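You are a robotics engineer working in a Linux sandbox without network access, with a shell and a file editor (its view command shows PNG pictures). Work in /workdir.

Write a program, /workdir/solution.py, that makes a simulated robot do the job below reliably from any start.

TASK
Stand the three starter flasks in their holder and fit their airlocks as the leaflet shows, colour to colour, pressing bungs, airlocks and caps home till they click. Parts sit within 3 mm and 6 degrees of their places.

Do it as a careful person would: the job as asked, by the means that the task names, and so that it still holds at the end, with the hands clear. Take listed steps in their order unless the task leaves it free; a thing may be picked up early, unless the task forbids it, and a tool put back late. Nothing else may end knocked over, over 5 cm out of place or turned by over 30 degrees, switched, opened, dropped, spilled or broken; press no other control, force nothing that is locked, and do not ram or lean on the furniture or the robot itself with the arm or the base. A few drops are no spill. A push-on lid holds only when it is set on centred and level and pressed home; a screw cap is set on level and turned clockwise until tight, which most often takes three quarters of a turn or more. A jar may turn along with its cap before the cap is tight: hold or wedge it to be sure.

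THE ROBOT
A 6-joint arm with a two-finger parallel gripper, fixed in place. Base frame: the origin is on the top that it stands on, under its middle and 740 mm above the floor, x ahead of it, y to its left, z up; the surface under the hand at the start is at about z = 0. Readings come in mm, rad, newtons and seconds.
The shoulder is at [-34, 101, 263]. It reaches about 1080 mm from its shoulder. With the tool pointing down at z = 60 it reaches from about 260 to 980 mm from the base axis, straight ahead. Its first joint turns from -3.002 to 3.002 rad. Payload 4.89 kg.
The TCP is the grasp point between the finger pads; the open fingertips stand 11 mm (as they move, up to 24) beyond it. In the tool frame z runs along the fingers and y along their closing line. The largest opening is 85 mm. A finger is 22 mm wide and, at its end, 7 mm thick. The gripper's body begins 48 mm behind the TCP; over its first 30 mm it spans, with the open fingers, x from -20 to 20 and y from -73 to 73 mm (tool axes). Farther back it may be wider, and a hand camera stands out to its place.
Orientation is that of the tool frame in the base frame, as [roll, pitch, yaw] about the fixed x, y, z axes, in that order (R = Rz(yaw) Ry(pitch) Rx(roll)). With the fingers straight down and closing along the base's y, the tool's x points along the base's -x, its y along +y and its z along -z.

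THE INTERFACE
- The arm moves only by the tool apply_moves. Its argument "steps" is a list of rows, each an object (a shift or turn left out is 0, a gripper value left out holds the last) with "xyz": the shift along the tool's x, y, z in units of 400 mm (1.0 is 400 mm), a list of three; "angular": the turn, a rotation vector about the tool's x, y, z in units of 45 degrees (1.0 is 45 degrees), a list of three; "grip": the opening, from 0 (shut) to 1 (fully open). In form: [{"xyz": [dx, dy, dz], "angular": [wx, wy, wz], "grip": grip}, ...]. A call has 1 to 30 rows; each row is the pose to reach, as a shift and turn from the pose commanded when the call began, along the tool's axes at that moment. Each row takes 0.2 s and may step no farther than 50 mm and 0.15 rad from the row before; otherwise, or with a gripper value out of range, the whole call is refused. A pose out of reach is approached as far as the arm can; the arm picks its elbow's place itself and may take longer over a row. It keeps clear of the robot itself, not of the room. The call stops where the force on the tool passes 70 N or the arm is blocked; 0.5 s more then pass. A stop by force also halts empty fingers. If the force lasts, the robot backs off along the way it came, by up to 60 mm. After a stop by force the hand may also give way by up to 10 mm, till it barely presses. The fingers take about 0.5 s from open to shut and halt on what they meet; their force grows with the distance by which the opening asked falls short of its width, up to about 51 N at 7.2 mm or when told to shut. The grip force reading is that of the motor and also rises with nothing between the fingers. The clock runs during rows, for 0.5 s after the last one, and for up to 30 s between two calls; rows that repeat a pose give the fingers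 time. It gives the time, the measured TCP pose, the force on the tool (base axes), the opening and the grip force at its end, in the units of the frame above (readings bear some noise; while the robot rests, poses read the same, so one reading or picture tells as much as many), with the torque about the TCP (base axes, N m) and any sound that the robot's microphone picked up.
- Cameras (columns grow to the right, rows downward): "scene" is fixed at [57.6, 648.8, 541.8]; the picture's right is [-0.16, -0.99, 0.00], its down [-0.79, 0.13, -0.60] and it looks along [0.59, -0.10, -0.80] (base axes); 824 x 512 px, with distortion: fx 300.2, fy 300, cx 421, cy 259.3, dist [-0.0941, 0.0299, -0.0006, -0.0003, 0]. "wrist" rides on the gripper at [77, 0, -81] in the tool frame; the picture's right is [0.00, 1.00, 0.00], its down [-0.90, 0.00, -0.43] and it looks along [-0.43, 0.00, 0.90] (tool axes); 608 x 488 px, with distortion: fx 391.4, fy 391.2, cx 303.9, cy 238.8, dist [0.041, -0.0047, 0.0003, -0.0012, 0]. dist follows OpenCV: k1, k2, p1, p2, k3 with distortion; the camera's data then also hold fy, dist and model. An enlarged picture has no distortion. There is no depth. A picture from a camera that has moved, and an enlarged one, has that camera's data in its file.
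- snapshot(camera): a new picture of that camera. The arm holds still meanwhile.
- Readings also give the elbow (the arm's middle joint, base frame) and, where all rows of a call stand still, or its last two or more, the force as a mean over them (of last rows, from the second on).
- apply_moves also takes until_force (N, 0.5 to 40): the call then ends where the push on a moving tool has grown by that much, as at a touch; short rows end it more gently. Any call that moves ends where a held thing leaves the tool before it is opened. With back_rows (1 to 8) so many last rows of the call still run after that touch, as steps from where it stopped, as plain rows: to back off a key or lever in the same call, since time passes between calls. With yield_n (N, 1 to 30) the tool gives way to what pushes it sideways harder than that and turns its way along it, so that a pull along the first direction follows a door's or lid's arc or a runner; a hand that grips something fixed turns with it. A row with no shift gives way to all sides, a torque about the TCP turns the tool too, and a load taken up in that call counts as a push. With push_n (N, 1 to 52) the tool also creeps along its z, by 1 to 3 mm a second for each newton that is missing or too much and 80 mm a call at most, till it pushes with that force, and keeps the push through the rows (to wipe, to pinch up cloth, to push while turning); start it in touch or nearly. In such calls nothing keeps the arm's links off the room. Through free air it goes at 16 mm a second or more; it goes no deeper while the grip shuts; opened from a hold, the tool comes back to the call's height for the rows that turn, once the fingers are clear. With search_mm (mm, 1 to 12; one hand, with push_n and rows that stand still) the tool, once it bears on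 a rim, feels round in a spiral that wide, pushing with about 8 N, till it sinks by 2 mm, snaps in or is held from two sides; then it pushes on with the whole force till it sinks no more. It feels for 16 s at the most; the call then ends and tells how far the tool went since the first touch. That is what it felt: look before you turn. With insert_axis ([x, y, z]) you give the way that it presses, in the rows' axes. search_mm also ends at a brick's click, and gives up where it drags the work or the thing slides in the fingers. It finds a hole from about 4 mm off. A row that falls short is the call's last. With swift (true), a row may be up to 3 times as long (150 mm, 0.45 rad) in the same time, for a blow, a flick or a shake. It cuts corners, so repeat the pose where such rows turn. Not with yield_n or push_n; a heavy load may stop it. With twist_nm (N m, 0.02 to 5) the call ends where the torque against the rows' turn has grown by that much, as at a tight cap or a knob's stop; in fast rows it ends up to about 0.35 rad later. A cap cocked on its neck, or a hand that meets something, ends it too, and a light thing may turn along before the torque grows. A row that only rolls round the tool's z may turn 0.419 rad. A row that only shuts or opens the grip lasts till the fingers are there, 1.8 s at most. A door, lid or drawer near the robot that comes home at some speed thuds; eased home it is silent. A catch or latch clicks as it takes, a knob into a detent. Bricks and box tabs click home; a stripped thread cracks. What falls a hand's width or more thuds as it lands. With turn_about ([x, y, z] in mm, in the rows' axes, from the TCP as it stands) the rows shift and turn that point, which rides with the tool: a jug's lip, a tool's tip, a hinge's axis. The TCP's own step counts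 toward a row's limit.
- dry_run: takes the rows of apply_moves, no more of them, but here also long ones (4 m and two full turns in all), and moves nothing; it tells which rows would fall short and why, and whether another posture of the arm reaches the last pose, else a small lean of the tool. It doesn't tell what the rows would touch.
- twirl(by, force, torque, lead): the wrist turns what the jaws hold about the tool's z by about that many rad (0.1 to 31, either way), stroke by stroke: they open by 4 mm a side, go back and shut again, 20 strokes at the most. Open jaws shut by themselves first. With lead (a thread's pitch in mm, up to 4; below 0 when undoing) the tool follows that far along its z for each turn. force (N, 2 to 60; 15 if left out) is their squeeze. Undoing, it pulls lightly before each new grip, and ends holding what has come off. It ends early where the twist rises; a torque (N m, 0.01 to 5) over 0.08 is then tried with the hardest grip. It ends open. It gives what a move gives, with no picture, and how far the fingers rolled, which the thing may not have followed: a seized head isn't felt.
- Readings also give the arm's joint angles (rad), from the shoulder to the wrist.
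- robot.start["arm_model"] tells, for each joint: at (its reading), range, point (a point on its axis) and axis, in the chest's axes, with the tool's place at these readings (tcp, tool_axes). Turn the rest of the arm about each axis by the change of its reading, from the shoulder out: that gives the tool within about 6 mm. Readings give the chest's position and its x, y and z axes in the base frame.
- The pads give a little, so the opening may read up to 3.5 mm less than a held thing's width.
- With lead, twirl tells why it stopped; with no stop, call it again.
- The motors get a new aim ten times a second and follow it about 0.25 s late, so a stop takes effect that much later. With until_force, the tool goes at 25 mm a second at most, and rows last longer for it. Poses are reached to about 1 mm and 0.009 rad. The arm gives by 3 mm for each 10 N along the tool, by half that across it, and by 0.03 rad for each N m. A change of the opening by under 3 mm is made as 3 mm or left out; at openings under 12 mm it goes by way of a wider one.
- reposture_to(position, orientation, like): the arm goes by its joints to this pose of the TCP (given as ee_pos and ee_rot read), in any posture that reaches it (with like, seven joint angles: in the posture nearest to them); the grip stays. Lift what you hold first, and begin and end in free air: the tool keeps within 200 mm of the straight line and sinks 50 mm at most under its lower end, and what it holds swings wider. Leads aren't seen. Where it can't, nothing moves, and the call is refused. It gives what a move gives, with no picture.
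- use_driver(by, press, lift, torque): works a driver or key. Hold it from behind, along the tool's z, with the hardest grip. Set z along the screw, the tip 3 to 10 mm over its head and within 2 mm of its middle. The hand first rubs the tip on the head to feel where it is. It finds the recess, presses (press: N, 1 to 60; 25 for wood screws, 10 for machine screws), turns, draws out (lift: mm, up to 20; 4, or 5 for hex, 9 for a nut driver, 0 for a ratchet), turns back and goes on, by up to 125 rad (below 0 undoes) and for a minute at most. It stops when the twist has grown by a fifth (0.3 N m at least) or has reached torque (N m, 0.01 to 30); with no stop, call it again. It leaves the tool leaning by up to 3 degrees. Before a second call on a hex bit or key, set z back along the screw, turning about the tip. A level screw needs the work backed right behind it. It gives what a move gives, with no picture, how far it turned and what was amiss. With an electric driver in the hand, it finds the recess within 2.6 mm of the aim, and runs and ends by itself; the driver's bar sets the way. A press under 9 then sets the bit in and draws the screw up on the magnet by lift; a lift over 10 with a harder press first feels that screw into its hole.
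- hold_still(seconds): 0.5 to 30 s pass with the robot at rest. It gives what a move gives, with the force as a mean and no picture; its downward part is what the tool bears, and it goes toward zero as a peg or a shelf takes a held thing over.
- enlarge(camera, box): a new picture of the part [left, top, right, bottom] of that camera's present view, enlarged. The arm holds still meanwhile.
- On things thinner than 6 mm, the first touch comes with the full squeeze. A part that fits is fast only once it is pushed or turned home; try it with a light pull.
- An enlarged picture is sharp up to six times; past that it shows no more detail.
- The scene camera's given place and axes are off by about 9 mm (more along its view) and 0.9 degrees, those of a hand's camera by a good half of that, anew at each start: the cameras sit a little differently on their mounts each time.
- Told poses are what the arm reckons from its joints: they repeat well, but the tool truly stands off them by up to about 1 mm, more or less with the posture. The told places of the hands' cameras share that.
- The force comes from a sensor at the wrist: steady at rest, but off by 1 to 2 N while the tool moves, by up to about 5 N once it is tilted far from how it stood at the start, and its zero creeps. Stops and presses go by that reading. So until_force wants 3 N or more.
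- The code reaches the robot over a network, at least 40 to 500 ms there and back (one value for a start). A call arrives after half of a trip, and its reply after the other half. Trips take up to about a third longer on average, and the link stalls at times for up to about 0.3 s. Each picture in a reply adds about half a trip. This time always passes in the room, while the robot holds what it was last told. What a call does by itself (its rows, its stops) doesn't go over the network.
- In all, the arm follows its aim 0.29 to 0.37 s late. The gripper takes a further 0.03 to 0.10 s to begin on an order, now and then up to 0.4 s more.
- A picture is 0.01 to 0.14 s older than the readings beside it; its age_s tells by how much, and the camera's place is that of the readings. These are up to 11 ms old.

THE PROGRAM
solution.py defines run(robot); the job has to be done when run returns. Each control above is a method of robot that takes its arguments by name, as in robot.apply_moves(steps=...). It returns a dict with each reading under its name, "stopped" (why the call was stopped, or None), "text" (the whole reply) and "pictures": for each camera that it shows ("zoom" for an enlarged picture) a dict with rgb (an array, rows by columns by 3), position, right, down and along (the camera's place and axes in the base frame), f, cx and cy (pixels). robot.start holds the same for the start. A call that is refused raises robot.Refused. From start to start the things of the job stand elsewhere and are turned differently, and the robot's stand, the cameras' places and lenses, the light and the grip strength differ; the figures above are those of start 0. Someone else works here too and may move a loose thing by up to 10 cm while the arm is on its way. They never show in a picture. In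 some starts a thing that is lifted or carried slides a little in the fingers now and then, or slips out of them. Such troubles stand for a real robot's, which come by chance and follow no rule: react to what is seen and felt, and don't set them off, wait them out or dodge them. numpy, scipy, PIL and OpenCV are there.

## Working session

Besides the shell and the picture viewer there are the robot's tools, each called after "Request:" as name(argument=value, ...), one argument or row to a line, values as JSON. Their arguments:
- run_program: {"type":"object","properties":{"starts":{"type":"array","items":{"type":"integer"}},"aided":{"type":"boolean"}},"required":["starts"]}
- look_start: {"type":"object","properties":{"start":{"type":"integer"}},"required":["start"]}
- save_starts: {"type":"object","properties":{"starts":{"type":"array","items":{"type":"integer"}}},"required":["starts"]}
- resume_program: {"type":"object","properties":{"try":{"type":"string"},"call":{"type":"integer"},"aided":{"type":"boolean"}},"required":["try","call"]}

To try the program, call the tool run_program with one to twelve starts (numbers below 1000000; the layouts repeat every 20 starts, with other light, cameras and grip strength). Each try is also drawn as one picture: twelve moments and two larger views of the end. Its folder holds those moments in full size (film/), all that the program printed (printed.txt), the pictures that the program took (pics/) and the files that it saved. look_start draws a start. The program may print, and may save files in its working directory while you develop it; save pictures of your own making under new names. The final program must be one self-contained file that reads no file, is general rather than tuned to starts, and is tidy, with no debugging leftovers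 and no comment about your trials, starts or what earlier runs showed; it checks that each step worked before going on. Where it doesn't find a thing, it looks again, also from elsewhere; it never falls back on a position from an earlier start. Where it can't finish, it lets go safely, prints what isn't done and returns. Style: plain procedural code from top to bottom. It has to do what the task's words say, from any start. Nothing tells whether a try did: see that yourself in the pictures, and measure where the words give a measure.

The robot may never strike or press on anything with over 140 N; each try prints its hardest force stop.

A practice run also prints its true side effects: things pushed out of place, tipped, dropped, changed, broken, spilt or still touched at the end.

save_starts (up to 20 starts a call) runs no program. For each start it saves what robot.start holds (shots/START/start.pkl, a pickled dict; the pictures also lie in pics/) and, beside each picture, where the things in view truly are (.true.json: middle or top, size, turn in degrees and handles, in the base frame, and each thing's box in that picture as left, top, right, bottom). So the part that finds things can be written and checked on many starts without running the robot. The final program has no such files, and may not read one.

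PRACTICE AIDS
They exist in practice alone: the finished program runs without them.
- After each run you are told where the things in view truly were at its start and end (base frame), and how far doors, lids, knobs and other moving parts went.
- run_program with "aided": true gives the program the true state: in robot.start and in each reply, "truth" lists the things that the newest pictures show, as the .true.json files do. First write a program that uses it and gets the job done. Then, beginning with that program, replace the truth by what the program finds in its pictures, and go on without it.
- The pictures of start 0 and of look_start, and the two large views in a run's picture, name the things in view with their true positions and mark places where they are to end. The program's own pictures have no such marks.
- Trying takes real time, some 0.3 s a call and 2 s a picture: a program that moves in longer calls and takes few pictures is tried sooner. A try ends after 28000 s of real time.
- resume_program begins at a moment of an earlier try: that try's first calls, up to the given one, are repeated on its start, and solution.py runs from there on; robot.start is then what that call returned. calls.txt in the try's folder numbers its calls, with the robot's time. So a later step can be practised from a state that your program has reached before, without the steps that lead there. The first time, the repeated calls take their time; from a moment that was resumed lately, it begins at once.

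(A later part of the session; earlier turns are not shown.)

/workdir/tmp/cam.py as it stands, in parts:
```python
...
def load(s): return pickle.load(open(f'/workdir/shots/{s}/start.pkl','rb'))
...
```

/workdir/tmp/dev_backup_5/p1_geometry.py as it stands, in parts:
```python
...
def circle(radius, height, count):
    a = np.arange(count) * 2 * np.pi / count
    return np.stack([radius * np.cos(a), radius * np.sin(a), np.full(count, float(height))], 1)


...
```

```bash
cd /workdir; for f in x_probe x_press x_press2 x_scan x_scan2 x_tuck x_nudge; do echo "#### $f"; cat tmp/$f.py; done; ls runs | tr '\n' ' '
```

```text
#### x_probe

def experiment():
    np.set_printoptions(precision=2)
    part = min([p for p in S.parts if p['kind'] == 'bell'], key=lambda p: abs(np.linalg.norm(p['o'][:2]) - 750))
    HOLDS['bell'] = [(18, 0, (0,), 0)]
    H = S.holder
    pick_up(part, [dict(part, o=to_world(H, (0, 0, 30)))])
    out = []
    for colour in ('yellow', 'red', 'blue'):
        c = to_world(H, (pocket_x(colour), 0, 0))
        goal = dict(part, o=c + 30 * UP, R=np.eye(3), state='loose')
        carry(part, goal)
        S.way_out = None
        for z, n in ((8.5, 32), (18.5, 16)) if colour == 'yellow' else ((8.5, 32),):
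            bring(dict(goal, o=c + z * UP), 10, 0)
            for a in np.arange(n) * 2 * np.pi / n:
                d = H['R'] @ level(a)
                R = S.aim_R
                slide(S.aim_p + c + z * UP + 25 * d - part['o'])
                rest = S.force
                slide(S.aim_p + 12 * d, step=1.5, until_force=3)
                p = to_local(H, part['o']) - (pocket_x(colour), 0, 0)
                F = (S.force - rest) @ H['R']
                out.append((colour, z, a, *p, *F))
                say(1, colour, z, round(np.degrees(a)), p, 'r %.2f' % (np.hypot(*p[:2]) + 11), F)
        slide(S.aim_p + c + 10 * UP - part['o'])
        slide(S.aim_p + 60 * UP)
    pickle.dump(out, open('probe.pkl', 'wb'))
#### x_press

def measure(part, tag, rest):
    pics = [take_picture()]
    adjust(pics, [freedom([part], part['o'], np.eye(3), (1.5, 1.5, 1), (0.03, 0.03, 0))], (6, 3, 2, 2))
    t = true_of(part)
    H = S.holder
    say(0, tag, 'F', ((S.force - rest) @ H['R']).round(), 'tcp', to_local(H, S.p), 'axis', np.degrees(axis_of(part) @ H['R'])[:2], 'mid', to_local(H, middle_of(part)), 'true', to_local(H, np.array(t['centre'])).round(1), t['tilt'], t['foot_top_z'], t['yaw'], S.reply.get('heard') or '', (S.reply['stopped'] or '')[:30])

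def experiment():
    np.set_printoptions(precision=2)
    part = part_named('flask', 'yellow')
    H = S.holder
    narrow = H['R'] @ level(0.77)
    seat = dict(part, R=np.eye(3), o=on_axis(part, 140) - 140 * UP)
    push = grasps_for(part, [(140, 0, (0,), 0)])[0]
    spins = np.arange(48) * np.pi / 24
    p, R = hand_pose(seat, push, spins)
    cost = crowding(p, R, 28, None, [part], 2) + 300 * (1 - abs(R[:, :, 1] @ narrow))
    i = np.argmin(cost); p, R = p[i], R[i]
    S.opening = 28.0
    travel(p + 30 * UP, R)
    rest = S.force
    measure(part, 'free', rest)
    steer(p - 8 * UP, R, until_force=5)
    for f in (10, 20, 30, 40, 50, 56, 62, 64):
        push_with(f, UP, rest)
        measure(part, f, rest)
    for side in (6, 12, 18):
        v = 62 * UP + side * narrow
        for k in range(2):
            push_with(np.linalg.norm(v), unit(v), rest)
        measure(part, f'side {side}', rest)
    for k in range(2):
        note(S.robot.hold_still(seconds=10))
        measure(part, 'wait', rest)
    for f in (40, 20, 5):
        push_with(f, UP, rest)
        measure(part, f, rest)
    slide(S.p + 20 * UP)
    measure(part, 'free', rest)
#### x_press2

def measure(part, tag, rest):
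    pics = [take_picture()]
    adjust(pics, [freedom(column('yellow'), part['o'], np.eye(3), (1.5, 1.5, 1), (0.03, 0.03, 0))], (6, 3, 2, 2))
    t = true_of(part)
    H = S.holder
    say(0, tag, 'F', ((S.force - rest) @ H['R']).round(), 'tcp', to_local(H, S.p), 'axis', np.degrees(axis_of(part) @ H['R'])[:2], 'mid', to_local(H, middle_of(part)), 'true', to_local(H, np.array(t['centre'])).round(1), t['tilt'], t['foot_top_z'], t['yaw'], S.reply.get('heard') or '', (S.reply['stopped'] or '')[:30])

def experiment():
    np.set_printoptions(precision=2)
    part = part_named('flask', 'yellow')
    H = S.holder
    narrow = H['R'] @ level(0.77)
    bung = part_named('bung', 'yellow')
    seat = dict(bung, R=np.eye(3), o=on_axis(bung, 32) - 32 * UP - 8 * narrow)
    push = grasps_for(bung, [(32, 0, (0,), 0)])[0]
    spins = np.arange(48) * np.pi / 24
    p, R = hand_pose(seat, push, spins)
    cost = crowding(p + 3 * UP, R, 0, None, [part, bung], 2) + 300 * (1 - abs(R[:, :, 1] @ narrow))
    i = np.argmin(cost); p, R = p[i], R[i]
    S.opening = 0.0
    travel(p + 30 * UP, R)
    rest = S.force
    measure(part, 'free', rest)
    steer(p - 8 * UP, R, until_force=5)
    for f in (10, 20, 30, 40, 50, 56, 62, 64):
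        push_with(f, UP, rest)
        measure(part, f, rest)
    for side in (5, 10, 14):
        v = 62 * UP + side * narrow
        for k in range(2):
            push_with(np.linalg.norm(v), unit(v), rest)
        measure(part, f'side {side}', rest)
    for k in range(2):
        note(S.robot.hold_still(seconds=10))
        measure(part, 'wait', rest)
    for f in (40, 20, 5):
        push_with(f, UP, rest)
        measure(part, f, rest)
    slide(S.p + 20 * UP)
    measure(part, 'free', rest)
#### x_scan

def experiment():
    np.set_printoptions(precision=2)
    part = part_named('flask', 'yellow')
    H = S.holder
    HOLDS['flask'] = [(113, 14, (0,), 0)]
    pick_up(part, [seat_of(part)])
    out = []
    for sign in (1, -1):
        POCKET_FIT['yellow'] = ((-0.8 * sign, -0.7 * sign, 2.7), (-0.052 * sign, 0.054 * sign, 0))
        seat, place = carry(part, seat_of(part))
        bring(seat, 21)
        rest = S.force
        for k in range(17):
            bring(seat, 20, -6, until_force=5)
            push_with(10, axis_of(seat), rest); push_with(18, axis_of(seat), rest)
            h1 = height_over(seat)
            push_with(1, axis_of(seat), rest)
            set_opening(45)
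            pics = [take_picture()]
            S.held = None
            adjust(pics, [freedom([part], on_axis(part, 70), np.eye(3), (1.5, 1.5, 0.5), (0.02, 0.02, 0))], (6, 3, 2, 2))
            t = true_of(part)
            a = np.degrees(axis_of(part) @ H['R'])[:2]
            say(0, sign, k, 'yaw %.1f' % ((t['yaw'] - 90) % 22.5), 'h %.2f' % h1, 'axis', a, '%.2f' % np.hypot(*a), 'mid', to_local(H, middle_of(part)), 'true', to_local(H, np.array(t['centre'])).round(1), t['tilt'], t['foot_top_z'])
            part['o'][2] = 6 + 36 * angle_between(axis_of(part), UP)
            set_opening(0)
            S.held = part
            S.grasp.update(o=(part["o"] - S.p) @ S.R, R=S.R.T @ part["R"])
            slide(S.aim_p + 21 * axis_of(seat))
            T = turn(np.radians(1.5 * sign) * axis_of(part))
            slide(part['o'] + T @ (S.aim_p - part['o']), T @ S.aim_R)
            look_at_load(part, seat)
            bring(seat, 21)
#### x_scan2

def experiment():
    np.set_printoptions(precision=2)
    part = part_named('flask', 'yellow')
    H = S.holder
    pick_up(part, [seat_of(part)])
    n = np.array([0.707, 0.707, 0])
    for tilt, shift, depth, mode in ((4.3, 1.0, 4, 'free'), (2.5, 2.5, 2, 'free'), (0, 0, 0, 'free'), (2.5, 2.5, 2, 'touch'), (2.5, 1.0, 2, 'free'), (3.2, 4, 3, 'free'), (0, 0, 0, 'touch')):
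        POCKET_FIT['yellow'] = (-shift * n + 2.6 * UP, np.radians(tilt) * np.cross(UP, n))
        seat, place = carry(part, seat_of(part))
        bring(seat, 21)
        bring(seat, 14)
        rest = S.force
        axis, pivot, p, R = axis_of(seat), S.held['o'], S.aim_p, S.aim_R
        yaw0 = true_of(part)['yaw']; R0 = S.R
        take_picture(); yaw0 = true_of(part)['yaw']
        row = []
        for spin in np.radians(np.arange(-11, 12, 2.0)):
            twist = turn(spin * axis)
            turned, lifted = pivot + twist @ (p - pivot), S.aim_p + (p - S.aim_p) @ axis * axis
            poses = [(lifted, S.aim_R)] * 2 + straight(lifted, S.aim_R, turned, twist @ R, 20)
            if mode == 'free':
                send(poses + [(turned + (h - 14) * axis, twist @ R) for h in (14, 7, 2, -depth, -depth)])
            else:
                send(poses)
                slide(turned - 20 * axis, until_force=4)
            o = to_local(H, part['o'])
            row.append(((yaw0 + np.degrees(spin) - 90) % 22.5, height_over(seat), (S.force - rest) @ axis, o @ n, np.degrees(axis_of(part) @ H['R'] @ n)))
        slide(S.aim_p + 25 * axis)
        take_picture()
        row = np.array(row)
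        c = np.linalg.lstsq(np.c_[np.ones(12), np.cos(16 * np.radians(row[:, 0])), np.sin(16 * np.radians(row[:, 0]))], row[:, 1], rcond=None)
        say(0, tilt, shift, depth, mode, 'slip', true_of(part)['yaw'] - yaw0 - 11, 'amp %.2f best %.1f rms %.2f' % (np.hypot(*c[0][1:]), np.degrees(np.arctan2(-c[0][2], -c[0][1])) / 16 % 22.5, np.sqrt(c[1][0] / 9)))
        for r in row.T: say(0, '   ', r.round(1))
#### x_tuck

def experiment():
    np.set_printoptions(precision=2)
    part = part_named('flask', 'yellow')
    H = S.holder
    HOLDS['flask'] = [(35, 105, 14, (0,), 0)]
    pick_up(part, [seat_of(part)])
    n = H['R'] @ np.array([0.707, 0.707, 0])
    POCKET_FIT['yellow'] = ((-1.1, -1.1, 2.7), (-0.055, 0.055, 0))
    seat, place = carry(part, seat_of(part))
    def spin_by(a):
        T = turn(a * axis_of(part))
        slide(part['o'] + T @ (S.aim_p - part['o']), T @ S.aim_R)
    cur = np.arctan2(np.cross(S.R[:, 1], n) @ UP, S.R[:, 1] @ n)
    cur = (cur + np.pi / 2) % np.pi - np.pi / 2
    spin_by(cur)
    take_picture()
    spin_by(np.radians((13.5 - (true_of(part)['yaw'] - 90) + 11.25) % 22.5 - 11.25 - 3))
    look_at_load(part, seat)
    centre = to_world(H, (0, 0, 6))
    for k in range(4):
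        bring(seat, 21)
        rest, T0 = S.force, np.array(S.reply['torque'])
        bring(seat, 3)
        off_p, off_R = S.aim_p - S.p, S.R.T @ S.aim_R
        def go(base, top, z, tag):
            axis = unit(135 * UP + (top - base) * n)
            R = align(axis_of(part), axis) @ S.R
            slide(centre + base * n + z * UP - R @ S.grasp['o'] + off_p, R @ off_R)
            take_picture(); t = true_of(part)
            F, T = S.force - rest, np.array(S.reply['torque']) - T0
            say(0, k, tag, (base, top, z), 'bottom %.2f %.2f' % ((part['o'] - centre) @ n, (part['o'] - centre)[2]), 'tilt %.2f' % np.degrees(axis_of(part) @ n), 'F %.1f %.1f' % (F @ n, F[2]), 'T %.2f' % (T @ np.cross(UP, n)), 'w', S.width, 'true', to_local(H, np.array(t['centre'])).round(1), t['tilt'], t['foot_top_z'], (t['yaw'] - 90) % 22.5)
        go(2, 9, 4, 'a'); go(6, 9, 4, 'b'); go(6, 8, 0, 'c'); go(7, 6, -2, 'd'); go(8, 3, -4, 'e'); go(8, 0, -5, 'f'); go(0, 6, 2, 'g')
        slide(S.aim_p + 30 * UP)
        spin_by(np.radians(2))
        look_at_load(part, seat)
#### x_nudge

def experiment():
    np.set_printoptions(precision=2)
    part = part_named('flask', 'yellow')
    H = S.holder
    n = H['R'] @ np.array([0.707, 0.707, 0])
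    def measure(tag, rest):
        take_picture(); t = true_of(part)
        F = S.force - rest
        say(0, tag, 'F %.1f %.1f' % (F @ n, F[2]), 'tip %.2f %.2f' % ((S.p + 23.7 * S.R[:, 2] - H['o']) @ n, (S.p + 23.7 * S.R[:, 2])[2]), 'true', to_local(H, np.array(t['centre'])).round(1), t['tilt'], t['foot_top_z'], (t['yaw'] - 90) % 22.5, S.reply.get('heard') or '', (S.reply['stopped'] or '')[:30])
    dip = np.radians(42)
    z = np.cos(dip) * n - np.sin(dip) * UP
    best = None
    for sign in (1, -1):
        x = sign * np.cross(UP, n)
        for R in (np.stack([x, np.cross(z, x), z], 1), np.stack([np.cross(x, z), x, z], 1)):
            tip = H['o'] - 40 * n + 36 * UP
            p = tip - 23.7 * z
            c = crowding(np.array([p - 15 * z, p - 70 * z]), np.array([R, R]), 0, None, [part], -5).sum() + (30 if abs(R[:, 1] @ x) > 0.5 else 0)
            say(0, sign, c)
            if best is None or c < best[0]: best = c, p, R
    _, p, R = best
    S.opening = 0.0
    travel(p - 70 * z, R)
    steer(p - 20 * z, R)
    rest = S.force
    measure('free', rest)
    slide(S.aim_p + 40 * z, until_force=4)
    for angle in (30, 42):
        d = -np.cos(np.radians(angle)) * n + np.sin(np.radians(angle)) * UP
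        for f in (8, 16, 24, 32, 40, 48, 55):
            push_with(f, d, rest)
            measure((angle, f), rest)
        push_with(20, d, rest); push_with(4, d, rest)
    slide(S.p - 40 * z)
    measure('free', rest)
002_start1 003_start12 004_start13 007_start8 008_start8 009_start8 010_start8 011_start8 012_start8 013_start8 014_start8 015_start8 016_start8 017_start8 018_start8 019_start8 020_start12 020_start13 020_start5 021_start8 022_start8 023_start8 024_start8 025_start8 026_start8 027_start8 028_start8 029_start8 030_start0 030_start13 030_start18 030_start4 031_start0 032_start0 033_start0 034_start21 034_start22 034_start23 035_start24 035_start25 035_start26 036_start22 037_start22 038_start22 039_start20 039_start21 039_start23 039_start24 039_start25 039_start26 040_start21 041_start21 042_start21 043_start27 043_start28 043_start29 043_start30 043_start31 043_start32 043_start33 043_start34 043_start35 043_start36 043_start37 043_start38 044_start35 045_start28 046_start33 047_start33 048_start33 051_start40 051_start41 051_start43 051_start44 051_start45 051_start46 051_start48 051_start50 051_start53 051_start55 051_start58 051_start59 052_start48 053_start48 054_start48 055_start48 056_start46 057_start48 058_start48 059_start48 060_start41 060_start44 060_start46 060_start47 060_start49 060_start53 060_start55 060_start58 061_start60 061_start62 061_start63 061_start64 061_start66 061_start67 061_start69 061_start71 061_start72 061_start74 061_start76 061_start77 062_start80 062_start81 062_start83 062_start84 062_start86 062_start89 062_start90 062_start92 062_start93 062_start95 062_start97 062_start99 063_start100 063_start101 063_start105 063_start107 063_start108 063_start111 063_start114 063_start116 063_start118 063_start119 064_start114 066_start114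 066_start120 066_start121 066_start123 066_start127 066_start128 066_start131 066_start133 066_start38 066_start54 066_start85 066_start95 
```

```bash
cd /workdir; f=$(ls runs/*/probe.pkl); echo $f; python - <<E
import pickle,numpy as np
o=pickle.load(open("$f".split()[0],'rb'))
import cv2
im=np.full((700,2100,3),255,np.uint8)
for i,c in enumerate(('red','yellow','blue')):
    C=np.array([350+700*i,350])
    for r in (41.7,42.5,44): cv2.circle(im,tuple(C.tolist()),int(r*7),(200,200,200),1)
    for z,col in ((8.5,(0,0,255)),(18.5,(255,0,0))):
        P=np.array([x[3:] for x in o if x[0]==c and x[1]==z],float)
        if not len(P): continue
        r=np.hypot(P[:,0],P[:,1])
        print(c,z,(r+11).round(1).tolist())
        print('   diam',((r[:len(r)//2]+r[len(r)//2:])+22).round(1).tolist())
        print('   Fz',P[:,5].round(0).tolist())
        for p,rr in zip(P,r):
            q=C+7*p[:2]*(1,-1)*(rr+11)/rr
            cv2.circle(im,tuple(q.astype(int).tolist()),4,col,-1)
cv2.imwrite('tmp/a.png',cv2.resize(im,None,fx=.7,fy=.7,interpolation=cv2.INTER_AREA))
E
cat runs/052_start48/printed.txt | cut -c1-200 | head -30; cat runs/057_start48/printed.txt | cut -c1-200 | head -40
```

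```text
runs/017_start8/probe.pkl runs/052_start48/probe.pkl
4.3 1.0 4 free slip 0.0 amp 0.56 best 14.7 rms 0.39
    [ 0.5  2.5  4.5  6.5  8.5 10.5 12.5 14.5 16.5 18.5 20.5  0. ]
    [1.7 1.6 1.2 0.7 0.5 0.4 0.4 0.4 0.2 0.2 0.1 0.7]
    [14.2 11.7 15.  13.4 12.4 13.1 11.7 11.  12.5 10.1 10.4 12.5]
    [-0.6 -0.4 -0.7 -0.1  0.3  0.4  0.2  0.3 -0.3 -0.5 -0.3 -0.5]
    [4.3 4.1 4.4 4.3 4.  3.9 4.  4.  4.2 4.3 4.1 4.3]
2.5 2.5 2 free slip 0.0 amp 0.09 best 3.6 rms 0.17
    [ 7.5  9.5 11.5 13.5 15.5 17.5 19.5 21.5  1.   3.   5.   7. ]
    [2.4 2.5 2.3 2.1 2.4 2.4 2.5 2.3 2.3 1.9 2.2 2.3]
    [ 8.6 11.7  9.6  8.8 10.1 10.3 10.9  9.8  9.3  8.8  9.4  8.8]
    [-0.6 -0.4 -0.3 -0.1 -0.2 -0.7 -0.7 -0.9 -1.  -1.1 -1.  -0.8]
    [2.3 2.2 2.3 2.2 2.2 2.5 2.4 2.5 2.4 2.5 2.5 2.5]
0 0 0 free slip 0.0 amp 0.18 best 9.5 rms 0.17
    [15.5 17.5 19.5 21.5  1.   3.   5.   7.   9.  11.  13.  15. ]
    [3.9 4.  4.1 4.  3.9 3.7 3.6 3.7 3.8 3.7 3.6 3.4]
    [ 9.6 10.2  9.8  9.3 10.1  7.5  8.   8.8  9.9  8.6  9.3  7.4]
    [ 0.5  0.1  0.1 -0.  -0.3 -0.5 -0.5 -0.5 -0.4 -0.1  0.1  0.3]
    [-0.2  0.  -0.1 -0.   0.   0.1  0.1  0.1  0.   0.  -0.  -0.1]
2.5 2.5 2 touch slip 0.0 amp 0.48 best 3.5 rms 0.92
    [ 8.  10.  12.  14.  16.  18.  20.  22.   1.5  3.5  5.5  7.5]
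    [3.3 4.2 3.1 4.1 2.7 4.8 4.6 2.2 2.3 3.9 2.3 3.7]
    [ 0.5 -0.3 -0.7  0.  -0.5 -0.4 -0.4 -0.2  0.   0.  -0.4 -0.1]
    [-0.7 -1.5 -0.5 -1.4 -0.5 -2.1 -1.8 -0.3 -0.4 -2.3 -0.6 -0.8]
    [2.1 2.2 2.  2.3 2.1 2.4 2.3 2.3 2.  2.6 2.3 1.8]
2.5 1.0 2 free slip 0.0 amp 0.17 best 19.9 rms 0.20
    [ 0.5  2.5  4.5  6.5  8.5 10.5 12.5 14.5 16.5 18.5 20.5  0. ]
    [1.3 1.2 1.2 1.8 1.8 1.6 1.5 1.1 1.3 1.4 1.4 1.4]
    [ 8.7  6.7 10.1  9.1  8.3  8.   8.8  5.7  8.2  8.3  8.4  7.8]
    [-0.9 -1.2 -1.1 -1.  -0.9 -0.6 -0.5 -0.4 -0.7 -0.8 -1.  -1. ]
    [2.8 2.8 2.8 2.6 2.5 2.6 2.6 2.6 2.7 2.7 2.8 2.7]
3.2 4 3 free slip 0.0 amp 1.10 best 22.3 rms 0.66
    [ 7.5  9.5 11.5 13.5 15.5 17.5 19.5 21.5  1.   3.   5.   7. ]
    [4.4 4.2 4.4 4.2 2.2 2.3 2.5 2.3 2.2 1.9 2.3 2.5]
    [19.  17.9 18.6 19.4 12.3 12.  12.8 12.9 13.5 11.7 12.4 13.8]
    [-2.7 -2.6 -2.8 -2.5 -1.6 -1.5 -1.9 -2.  -2.  -1.9 -1.8 -1.7]
    [3.  3.1 3.1 3.  2.9 2.7 2.9 2.9 3.  2.8 2.7 2.8]
0 0 0 touch slip 0.0 amp 1.02 best 14.6 rms 0.75
    [14.5 16.5 18.5 20.5  0.   2.   4.   6.   8.  10.  12.  14. ]
    [4.2 6.1 6.2 7.3 6.8 6.7 8.2 7.1 7.  6.8 5.2 6.4]
    [ 0.6  0.1  0.8  0.2 -0.3  1.   0.2  0.2  0.4 -0.3  0.3  0.1]  File "<stdin>", line 2
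    o=pickle.load(open("runs/017_start8/probe.pkl
                       ^
SyntaxError: unterminated string literal (detected at line 2)
```

View /workdir/tmp/a.png

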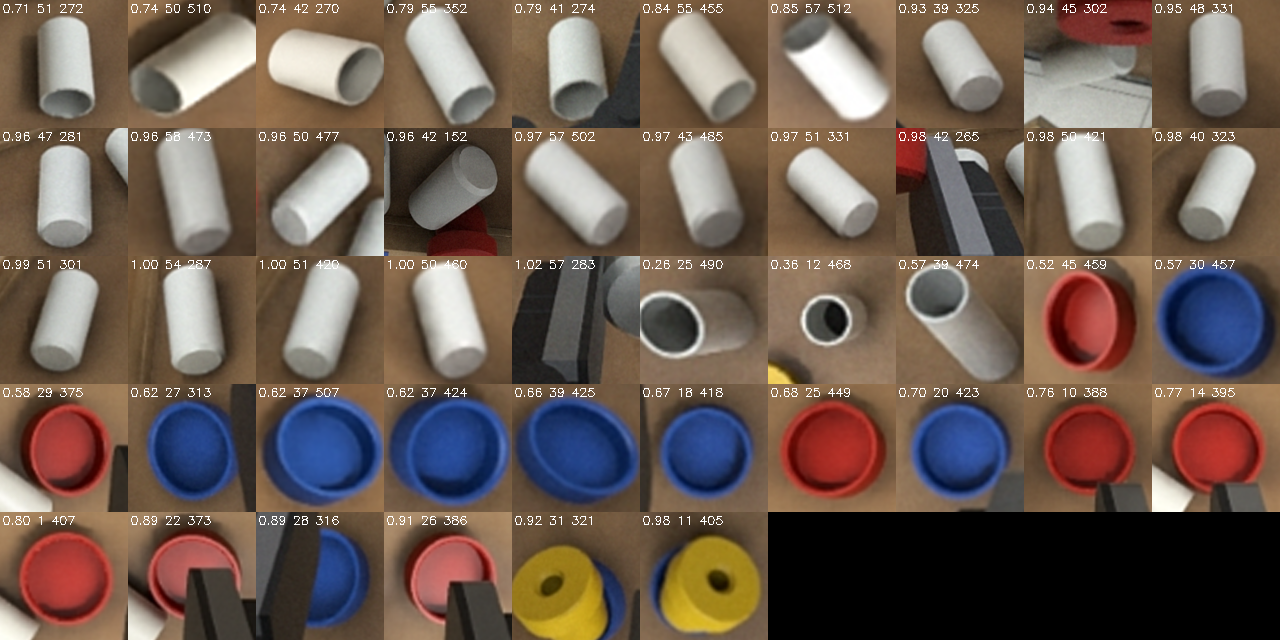

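```bash
cd /workdir; python - <<'E'
import pickle,numpy as np
o=pickle.load(open("runs/052_start48/probe.pkl",'rb'))
import cv2
im=np.full((700,2100,3),255,np.uint8)
for i,c in enumerate(('red','yellow','blue')):
    C=np.array([350+700*i,350])
    for r in (41.7,42.5,44): cv2.circle(im,tuple(C.tolist()),int(r*7),(200,200,200),1)
    for z,col in ((8.5,(0,0,255)),(18.5,(255,0,0))):
        P=np.array([x[3:] for x in o if x[0]==c and x[1]==z],float)
        if not len(P): continue
        r=np.hypot(P[:,0],P[:,1])
        print(c,z,(r+11).round(1).tolist())
        print('   diam',((r[:len(r)//2]+r[len(r)//2:])+22).round(1).tolist())
        print('   Fz',P[:,5].round(0).tolist())
        for p,rr in zip(P,r):
            q=C+7*p[:2]*(1,-1)*(rr+11)/rr
            cv2.circle(im,tuple(q.astype(int).tolist()),4,col,-1)
cv2.imwrite('tmp/a.png',cv2.resize(im,None,fx=.7,fy=.7,interpolation=cv2.INTER_AREA))
E
for r in 053 054 058 059; do echo $r; cat runs/${r}_start48/printed.txt | cut -c1-190 | head -30; done
```

```text
red 8.5 [44.5, 45.5, 44.6, 43.5, 43.9, 45.6, 47.5, 46.1, 45.5, 46.1, 47.7, 44.4, 43.3, 43.4, 44.7, 45.5, 44.9, 45.6, 47.4, 48.7, 48.2, 47.3, 46.2, 44.0, 43.7, 44.0, 45.7, 47.8, 48.0, 48.5, 47.4, 45.3]
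   diam [89.4, 91.1, 92.0, 92.2, 92.0, 92.9, 93.7, 90.1, 89.1, 90.1, 93.5, 92.2, 91.3, 91.9, 92.1, 90.8]
   Fz [0.0, -0.0, 1.0, 0.0, 1.0, 0.0, 0.0, 0.0, -0.0, -1.0, -0.0, 1.0, -0.0, -1.0, -0.0, 0.0, -0.0, -0.0, 0.0, -1.0, 0.0, -0.0, 0.0, 0.0, -0.0, 0.0, 1.0, -0.0, 0.0, -0.0, 0.0, -0.0]
yellow 8.5 [44.5, 45.0, 45.0, 42.6, 41.7, 42.1, 43.3, 46.5, 45.7, 46.3, 46.0, 43.1, 42.4, 42.9, 44.3, 45.5, 44.9, 45.3, 42.3, 41.2, 41.2, 42.2, 45.2, 44.5, 43.7, 44.4, 46.7, 43.1, 41.6, 41.8, 43.0, 45.1]
   diam [89.4, 90.3, 87.3, 83.8, 82.9, 84.2, 88.5, 91.0, 89.4, 90.7, 92.7, 86.3, 84.0, 84.6, 87.3, 90.5]
   Fz [0.0, -1.0, -0.0, 0.0, 0.0, 0.0, 0.0, 0.0, -0.0, 0.0, 0.0, -0.0, -0.0, 0.0, -0.0, 1.0, 0.0, 0.0, -0.0, 0.0, 0.0, 0.0, 0.0, 0.0, -0.0, 0.0, -0.0, -0.0, -1.0, -1.0, 0.0, 0.0]
yellow 18.5 [44.5, 45.0, 41.7, 43.5, 45.9, 45.2, 42.2, 45.2, 44.8, 42.5, 41.2, 44.9, 43.8, 46.6, 42.3, 43.9]
   diam [89.3, 87.5, 82.9, 88.4, 89.7, 91.9, 84.5, 89.1]
   Fz [-0.0, -0.0, 0.0, 0.0, -0.0, 0.0, -0.0, 1.0, 0.0, 0.0, 0.0, -0.0, 0.0, -0.0, -0.0, -1.0]
blue 8.5 [44.4, 44.8, 47.0, 44.8, 43.6, 43.8, 45.9, 46.5, 46.0, 46.7, 45.9, 43.7, 43.4, 44.0, 47.0, 45.0, 44.6, 45.2, 42.9, 42.0, 42.2, 43.9, 47.0, 44.7, 44.1, 44.6, 43.4, 42.0, 41.5, 42.9, 45.5, 45.2]
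   diam [88.9, 90.0, 89.9, 86.8, 85.8, 87.7, 92.9, 91.1, 90.0, 91.3, 89.3, 85.7, 84.9, 86.9, 92.5, 90.3]
   Fz [0.0, -1.0, 0.0, 0.0, 0.0, -0.0, 0.0, 0.0, -0.0, 0.0, -0.0, -0.0, -0.0, -0.0, -0.0, -0.0, 1.0, 1.0, -0.0, 0.0, 0.0, -0.0, -0.0, 0.0, -0.0, -0.0, -1.0, -0.0, -0.0, -0.0, 0.0, 0.0]
053
free F [0. 0. 0.] tcp [  6.18   8.09 201.14] axis [3.37 3.02] mid [ 2.79  3.47 79.17] true [ 2.5  3.5 78. ] 5 [5.0, 152.0] -53.0  
10 F [-2. -0.  9.] tcp [  7.01   6.66 172.59] axis [3.57 2.85] mid [ 2.97  3.23 79.37] true [ 3.5  3.5 78. ] 5 [5.0, 152.0] -53.0  
20 F [-2. -1. 16.] tcp [  7.2    6.14 172.54] axis [3.66 2.76] mid [ 3.14  3.04 79.65] true [ 3.5  2.5 78. ] 4 [5.0, 152.0] -53.0  
30 F [-6. -4. 29.] tcp [  6.66   3.73 171.6 ] axis [3.93 2.36] mid [ 3.58  2.49 79.58] true [ 3.5  2.5 78. ] 4 [5.0, 152.0] -53.0  
40 F [-8. -6. 37.] tcp [  5.18   2.36 171.06] axis [4.08 2.26] mid [ 3.73  2.6  79.33] true [ 3.5  2.5 78. ] 4 [5.0, 152.0] -53.0  
50 F [-11.  -7.  49.] tcp [  4.29   0.51 170.58] axis [4.31 2.09] mid [ 3.93  2.18 79.07] true [ 3.5  1.5 78. ] 4 [5.0, 152.0] -53.0  
56 F [-1. -1.  3.] tcp [  1.05   3.16 152.61] axis [3.23 2.65] mid [ 3.9   2.35 78.59] true [ 6.5  7.5 81. ] 10 [3.0, 158.0] -54.0  stopped in row 1: the held thi
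62 F [-2.  2. 16.] tcp [  1.95   3.07 134.52] axis [2.9  3.97] mid [ 4.54  3.74 78.15] true [ 7.5  8.5 81. ] 11 [3.0, 159.0] -57.0  
64 F [-10.   1.  55.] tcp [  2.68   1.56 131.51] axis [6.77 5.44] mid [ 8.21  7.04 78.25] true [ 7.5  7.5 81. ] 11 [3.0, 159.0] -58.0  
side 6 F [-2. -0. 59.] tcp [ -0.3   -0.04 131.25] axis [7.79 5.66] mid [ 6.19  6.38 79.16] true [ 5.5  6.5 81. ] 10 [3.0, 158.0] -58.0  
side 12 F [-3. -1. 60.] tcp [ -3.9   -3.97 130.26] axis [6.35 4.77] mid [ 3.91  4.52 79.56] true [ 3.5  4.5 80. ] 7 [4.0, 155.0] -58.0  
side 18 F [10.  9. 60.] tcp [ -6.4   -5.97 129.93] axis [5.01 4.2 ] mid [ 2.6   3.52 79.58] true [ 2.5  3.5 79. ] 6 [4.0, 154.0] -57.0  
wait F [ 9.  9. 60.] tcp [ -6.43  -6.03 129.94] axis [5.05 4.11] mid [ 2.7   3.46 79.31] true [ 2.5  3.5 79. ] 6 [4.0, 154.0] -57.0  
wait F [ 9.  9. 60.] tcp [ -6.46  -6.07 129.95] axis [4.99 4.1 ] mid [ 2.75  3.43 79.19] true [ 2.5  3.5 79. ] 6 [4.0, 154.0] -57.0  
40 F [ 7.  4. 44.] tcp [ -6.71  -5.89 130.1 ] axis [4.86 4.14] mid [ 2.68  3.69 79.34] true [ 2.5  3.5 79. ] 6 [4.0, 154.0] -57.0  
20 F [ 8. -0. 22.] tcp [ -7.55  -5.38 130.4 ] axis [4.58 4.47] mid [ 2.36  4.04 79.18] true [ 2.5  3.5 79. ] 6 [4.0, 154.0] -58.0  
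5 F [ 4. -3.  8.] tcp [ -7.72  -5.35 130.68] axis [4.49 4.49] mid [ 2.32  4.03 79.3 ] true [ 2.5  3.5 79. ] 6 [4.0, 154.0] -58.0  
free F [-1.  0. -3.] tcp [ -8.49  -5.13 148.59] axis [3.78 3.83] mid [ 1.37  2.61 79.46] true [-4.5 -2.5 98. ] 14 [17.0, 178.0] -60.0  
054
free F [0. 0. 0.] tcp [  2.58   1.39 212.28] axis [3.22 2.88] mid [ 3.51  2.61 79.14] true [ 3.5  2.5 78. ] 4 [5.0, 152.0] -53.0  
10 F [-1.  0.  8.] tcp [  3.13   0.06 184.87] axis [3.2  2.74] mid [ 3.72  2.56 78.79] true [ 3.5  2.5 78. ] 4 [5.0, 151.0] -53.0  
20 F [-1.  0. 19.] tcp [  2.99   0.11 184.84] axis [3.24 2.73] mid [ 3.69  2.55 78.6 ] true [ 3.5  2.5 78. ] 4 [5.0, 151.0] -53.0  
30 F [-3.  3. 28.] tcp [  3.22  -0.06 184.81] axis [3.32 2.65] mid [ 3.83  2.52 78.56] true [ 3.5  2.5 78. ] 4 [5.0, 152.0] -54.0  
40 F [-5.  2. 40.] tcp [  3.4   -0.27 184.76] axis [3.42 2.56] mid [ 3.83  2.38 78.53] true [ 3.5  2.5 78. ] 4 [5.0, 152.0] -54.0  
50 F [-1.  2. 48.] tcp [  3.5   -0.49 184.82] axis [3.45 2.52] mid [ 4.05  2.17 78.55] true [ 3.5  2.5 78. ] 4 [5.0, 152.0] -54.0  
56 F [-2.  2. 55.] tcp [  3.4   -0.51 184.73] axis [3.39 2.52] mid [ 3.98  2.17 78.58] true [ 3.5  2.5 78. ] 4 [5.0, 152.0] -54.0  
62 F [-3.  1. 62.] tcp [  3.42  -0.12 184.52] axis [3.42 2.55] mid [ 3.93  2.45 78.35] true [ 3.5  2.5 78. ] 4 [5.0, 152.0] -54.0  
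64 F [-4.  1. 64.] tcp [  3.38  -0.16 184.52] axis [3.41 2.57] mid [ 3.91  2.37 78.36] true [ 3.5  2.5 78. ] 4 [5.0, 152.0] -54.0  
side 5 F [ 2.  4. 61.] tcp [  2.03   1.   184.69] axis [3.03 3.02] mid [ 3.36  2.92 78.47] true [ 3.5  2.5 78. ] 4 [5.0, 152.0] -54.0  
side 10 F [ 4.  7. 62.] tcp [  1.92   0.84 184.7 ] axis [2.95 3.07] mid [ 3.37  2.77 78.54] true [ 3.5  2.5 78. ] 4 [5.0, 152.0] -54.0  
side 14 F [10. 11. 61.] tcp [  1.77   1.01 184.74] axis [3.01 3.08] mid [ 3.41  2.98 78.43] true [ 3.5  2.5 78. ] 4 [5.0, 152.0] -54.0  
wait F [ 9. 11. 62.] tcp [  1.61   1.24 184.74] axis [2.93 3.2 ] mid [ 3.37  3.05 78.41] true [ 3.5  2.5 78. ] 4 [5.0, 152.0] -54.0  
wait F [ 9. 12. 62.] tcp [  1.61   1.24 184.74] axis [2.88 3.19] mid [ 3.39  3.08 78.5 ] true [ 3.5  2.5 78. ] 4 [5.0, 152.0] -54.0  
40 F [ 7.  3. 41.] tcp [  0.92   1.9  184.66] axis [2.6  3.45] mid [ 2.93  3.25 78.51] true [ 2.5  3.5 78. ] 4 [5.0, 152.0] -54.0  
20 F [ 5. -0. 21.] tcp [  0.13   3.04 184.81] axis [2.33 3.82] mid [ 2.54  3.77 78.58] true [ 2.5  3.5 78. ] 5 [4.0, 153.0] -54.0  
5 F [ 3. -0.  8.] tcp [ -0.14   3.49 185.15] axis [2.12 4.06] mid [ 2.51  3.9  78.82] true [ 2.5  3.5 79. ] 5 [4.0, 153.0] -54.0  
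free F [-0.  0. -0.] tcp [ -1.38   3.82 204.29] axis [2.92 3.16] mid [ 3.27  2.97 78.86] true [ 3.5  2.5 78. ] 4 [5.0, 152.0] -54.0  
058
0 a (2, 9, 4) bottom -1.36 4.40 tilt 3.90 F -3.6 0.0 T 0.37 w 36.0 true [ 1.5  2.5 80. ] 4 [6.0, 154.0] 11.0
0 b (6, 9, 4) bottom -0.72 4.46 tilt 3.45 F -6.3 0.2 T 1.05 w 36.0 true [ 1.5  2.5 80. ] 4 [6.0, 153.0] 11.0
0 c (6, 8, 0) bottom -0.15 4.32 tilt 3.23 F -4.4 8.4 T 1.19 w 36.0 true [ 1.5  2.5 80. ] 4 [6.0, 153.0] 11.0
0 d (7, 6, -2) bottom 0.57 4.25 tilt 2.67 F 1.6 13.2 T 1.68 w 36.0 true [ 1.5  2.5 80. ] 4 [6.0, 153.0] 11.0
0 e (8, 3, -4) bottom 2.86 3.64 tilt 1.45 F 12.7 16.3 T 2.37 w 36.8 true [ 1.5  2.5 80. ] 4 [6.0, 153.0] 11.0
0 f (8, 0, -5) bottom 4.65 3.52 tilt 0.27 F 18.3 18.1 T 2.18 w 37.6 true [ 1.5  1.5 80. ] 3 [7.0, 153.0] 11.0
0 g (0, 6, 2) bottom 0.13 3.53 tilt 2.46 F 1.9 2.5 T 0.13 w 36.0 true [ 1.5  2.5 80. ] 3 [7.0, 153.0] 11.0
1 a (2, 9, 4) bottom -0.55 3.52 tilt 3.65 F -2.0 1.2 T 0.36 w 36.0 true [ 2.5  2.5 79. ] 4 [5.0, 153.0] 13.0
1 b (6, 9, 4) bottom -0.13 3.32 tilt 3.41 F -2.8 -0.4 T 0.33 w 36.0 true [ 2.5  2.5 79. ] 4 [5.0, 153.0] 13.0
1 c (6, 8, 0) bottom -0.17 3.14 tilt 3.31 F -2.1 9.0 T 1.17 w 36.0 true [ 2.5  2.5 79. ] 4 [5.0, 153.0] 13.0
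1 d (7, 6, -2) bottom 0.07 3.43 tilt 3.05 F 3.7 13.4 T 1.89 w 36.0 true [ 2.5  2.5 79. ] 4 [5.0, 153.0] 13.0
1 e (8, 3, -4) bottom 2.14 3.09 tilt 1.92 F 11.3 15.0 T 2.38 w 36.8 true [ 2.5  2.5 79. ] 4 [6.0, 153.0] 13.0
1 f (8, 0, -5) bottom 4.29 2.75 tilt 0.64 F 17.0 15.5 T 2.17 w 37.6 true [ 2.5  2.5 80. ] 3 [6.0, 153.0] 13.0
1 g (0, 6, 2) bottom -0.41 3.13 tilt 2.86 F 2.2 2.5 T 0.11 w 36.0 true [ 1.5  2.5 80. ] 3 [6.0, 153.0] 13.0
2 a (2, 9, 4) bottom -0.86 4.39 tilt 3.95 F -2.4 1.2 T 0.45 w 36.0 true [ 2.5  2.5 80. ] 4 [6.0, 154.0] 15.0
2 b (6, 9, 4) bottom -0.67 3.47 tilt 3.34 F -4.6 0.5 T 0.68 w 36.0 true [ 2.5  2.5 79. ] 4 [6.0, 153.0] 15.0
2 c (6, 8, 0) bottom -0.46 3.42 tilt 3.25 F -2.5 9.3 T 1.40 w 36.0 true [ 2.5  2.5 79. ] 4 [6.0, 153.0] 15.0
2 d (7, 6, -2) bottom -0.18 3.34 tilt 2.98 F 3.3 13.9 T 1.99 w 36.0 true [ 2.5  2.5 79. ] 4 [6.0, 153.0] 15.0
2 e (8, 3, -4) bottom 1.73 2.94 tilt 1.83 F 10.6 16.4 T 2.45 w 36.8 true [ 2.5  1.5 80. ] 3 [6.0, 153.0] 14.0
2 f (8, 0, -5) bottom 3.61 3.21 tilt 0.12 F 13.6 18.9 T 2.25 w 37.2 true [ 1.5  0.5 80. ] 3 [8.0, 153.0] 14.0
2 g (0, 6, 2) bottom -0.76 2.54 tilt 2.67 F -0.2 3.0 T 0.21 w 36.0 true [ 1.5  1.5 80. ] 3 [7.0, 153.0] 14.0
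3 a (2, 9, 4) bottom -0.96 3.77 tilt 3.85 F -4.5 1.2 T 0.33 w 35.6 true [ 2.5  2.5 79. ] 4 [5.0, 153.0] 15.0
3 b (6, 9, 4) bottom -1.11 3.87 tilt 3.78 F -3.7 0.3 T 1.27 w 35.6 true [ 2.5  2.5 79. ] 4 [6.0, 153.0] 15.0
3 c (6, 8, 0) bottom -0.87 3.67 tilt 3.65 F -0.9 8.9 T 1.51 w 36.0 true [ 2.5  2.5 79. ] 4 [6.0, 153.0] 15.0
3 d (7, 6, -2) bottom -0.16 3.75 tilt 3.13 F 5.7 12.9 T 2.03 w 36.0 true [ 2.5  2.5 79. ] 4 [6.0, 153.0] 15.0
3 e (8, 3, -4) bottom 1.43 3.32 tilt 1.94 F 11.3 16.7 T 2.38 w 36.8 true [ 2.5  1.5 80. ] 3 [7.0, 153.0] 15.0
3 f (8, 0, -5) bottom 3.25 3.79 tilt 0.33 F 12.4 18.6 T 2.19 w 37.2 true [ 1.5  0.5 80. ] 3 [8.0, 153.0] 15.0
3 g (0, 6, 2) bottom -0.82 3.12 tilt 2.81 F -0.4 2.8 T 0.11 w 35.6 true [ 1.5  1.5 80. ] 3 [7.0, 153.0] 14.0
059
1 0.0
1 30.0
-1 2.2152615590009805
-1 30.0
free F 0.0 0.0 tip -56.01 49.05 true [ 2.5  3.5 78. ] 5 [5.0, 152.0] 14.5  
(30, 8) F -4.7 4.9 tip -40.53 35.19 true [ 2.5  3.5 78. ] 5 [5.0, 152.0] 14.5  
(30, 16) F -12.8 7.8 tip -40.11 34.73 true [ 2.5  3.5 78. ] 5 [5.0, 152.0] 14.5  
(30, 24) F -19.4 13.8 tip -40.15 34.65 true [ 2.5  3.5 78. ] 5 [5.0, 152.0] 14.5  
(30, 32) F -26.7 15.0 tip -40.21 34.64 true [ 2.5  3.5 78. ] 5 [5.0, 152.0] 14.5  
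(30, 40) F -37.1 20.5 tip -39.99 34.67 true [ 2.5  3.5 78. ] 5 [5.0, 152.0] 14.5  
(30, 48) F -41.2 26.0 tip -39.92 34.59 true [ 2.5  3.5 78. ] 5 [5.0, 152.0] 14.5  
(30, 55) F -44.3 27.8 tip -39.74 34.65 true [ 2.5  3.5 78. ] 5 [5.0, 152.0] 14.5  
(42, 8) F -7.6 5.1 tip -39.89 34.96 true [ 1.5  4.5 79. ] 5 [4.0, 153.0] 13.5  
(42, 16) F -12.0 10.9 tip -39.89 34.79 true [ 2.5  3.5 79. ] 5 [4.0, 153.0] 13.5  
(42, 24) F -17.3 13.3 tip -39.80 34.70 true [ 2.5  3.5 79. ] 5 [4.0, 153.0] 13.5  
(42, 32) F -22.7 21.3 tip -39.94 34.70 true [ 2.5  3.5 78. ] 5 [4.0, 153.0] 13.5  
(42, 40) F -32.0 28.6 tip -39.83 34.68 true [ 2.5  3.5 78. ] 5 [4.0, 152.0] 13.5  
(42, 48) F -36.1 31.5 tip -39.84 34.67 true [ 2.5  3.5 78. ] 5 [4.0, 152.0] 13.5  
(42, 55) F -41.5 36.2 tip -39.68 34.60 true [ 2.5  3.5 78. ] 5 [5.0, 152.0] 13.5  
free F 0.2 0.1 tip -69.59 61.46 true [ 1.5  4.5 79. ] 5 [4.0, 153.0] 12.5  
```

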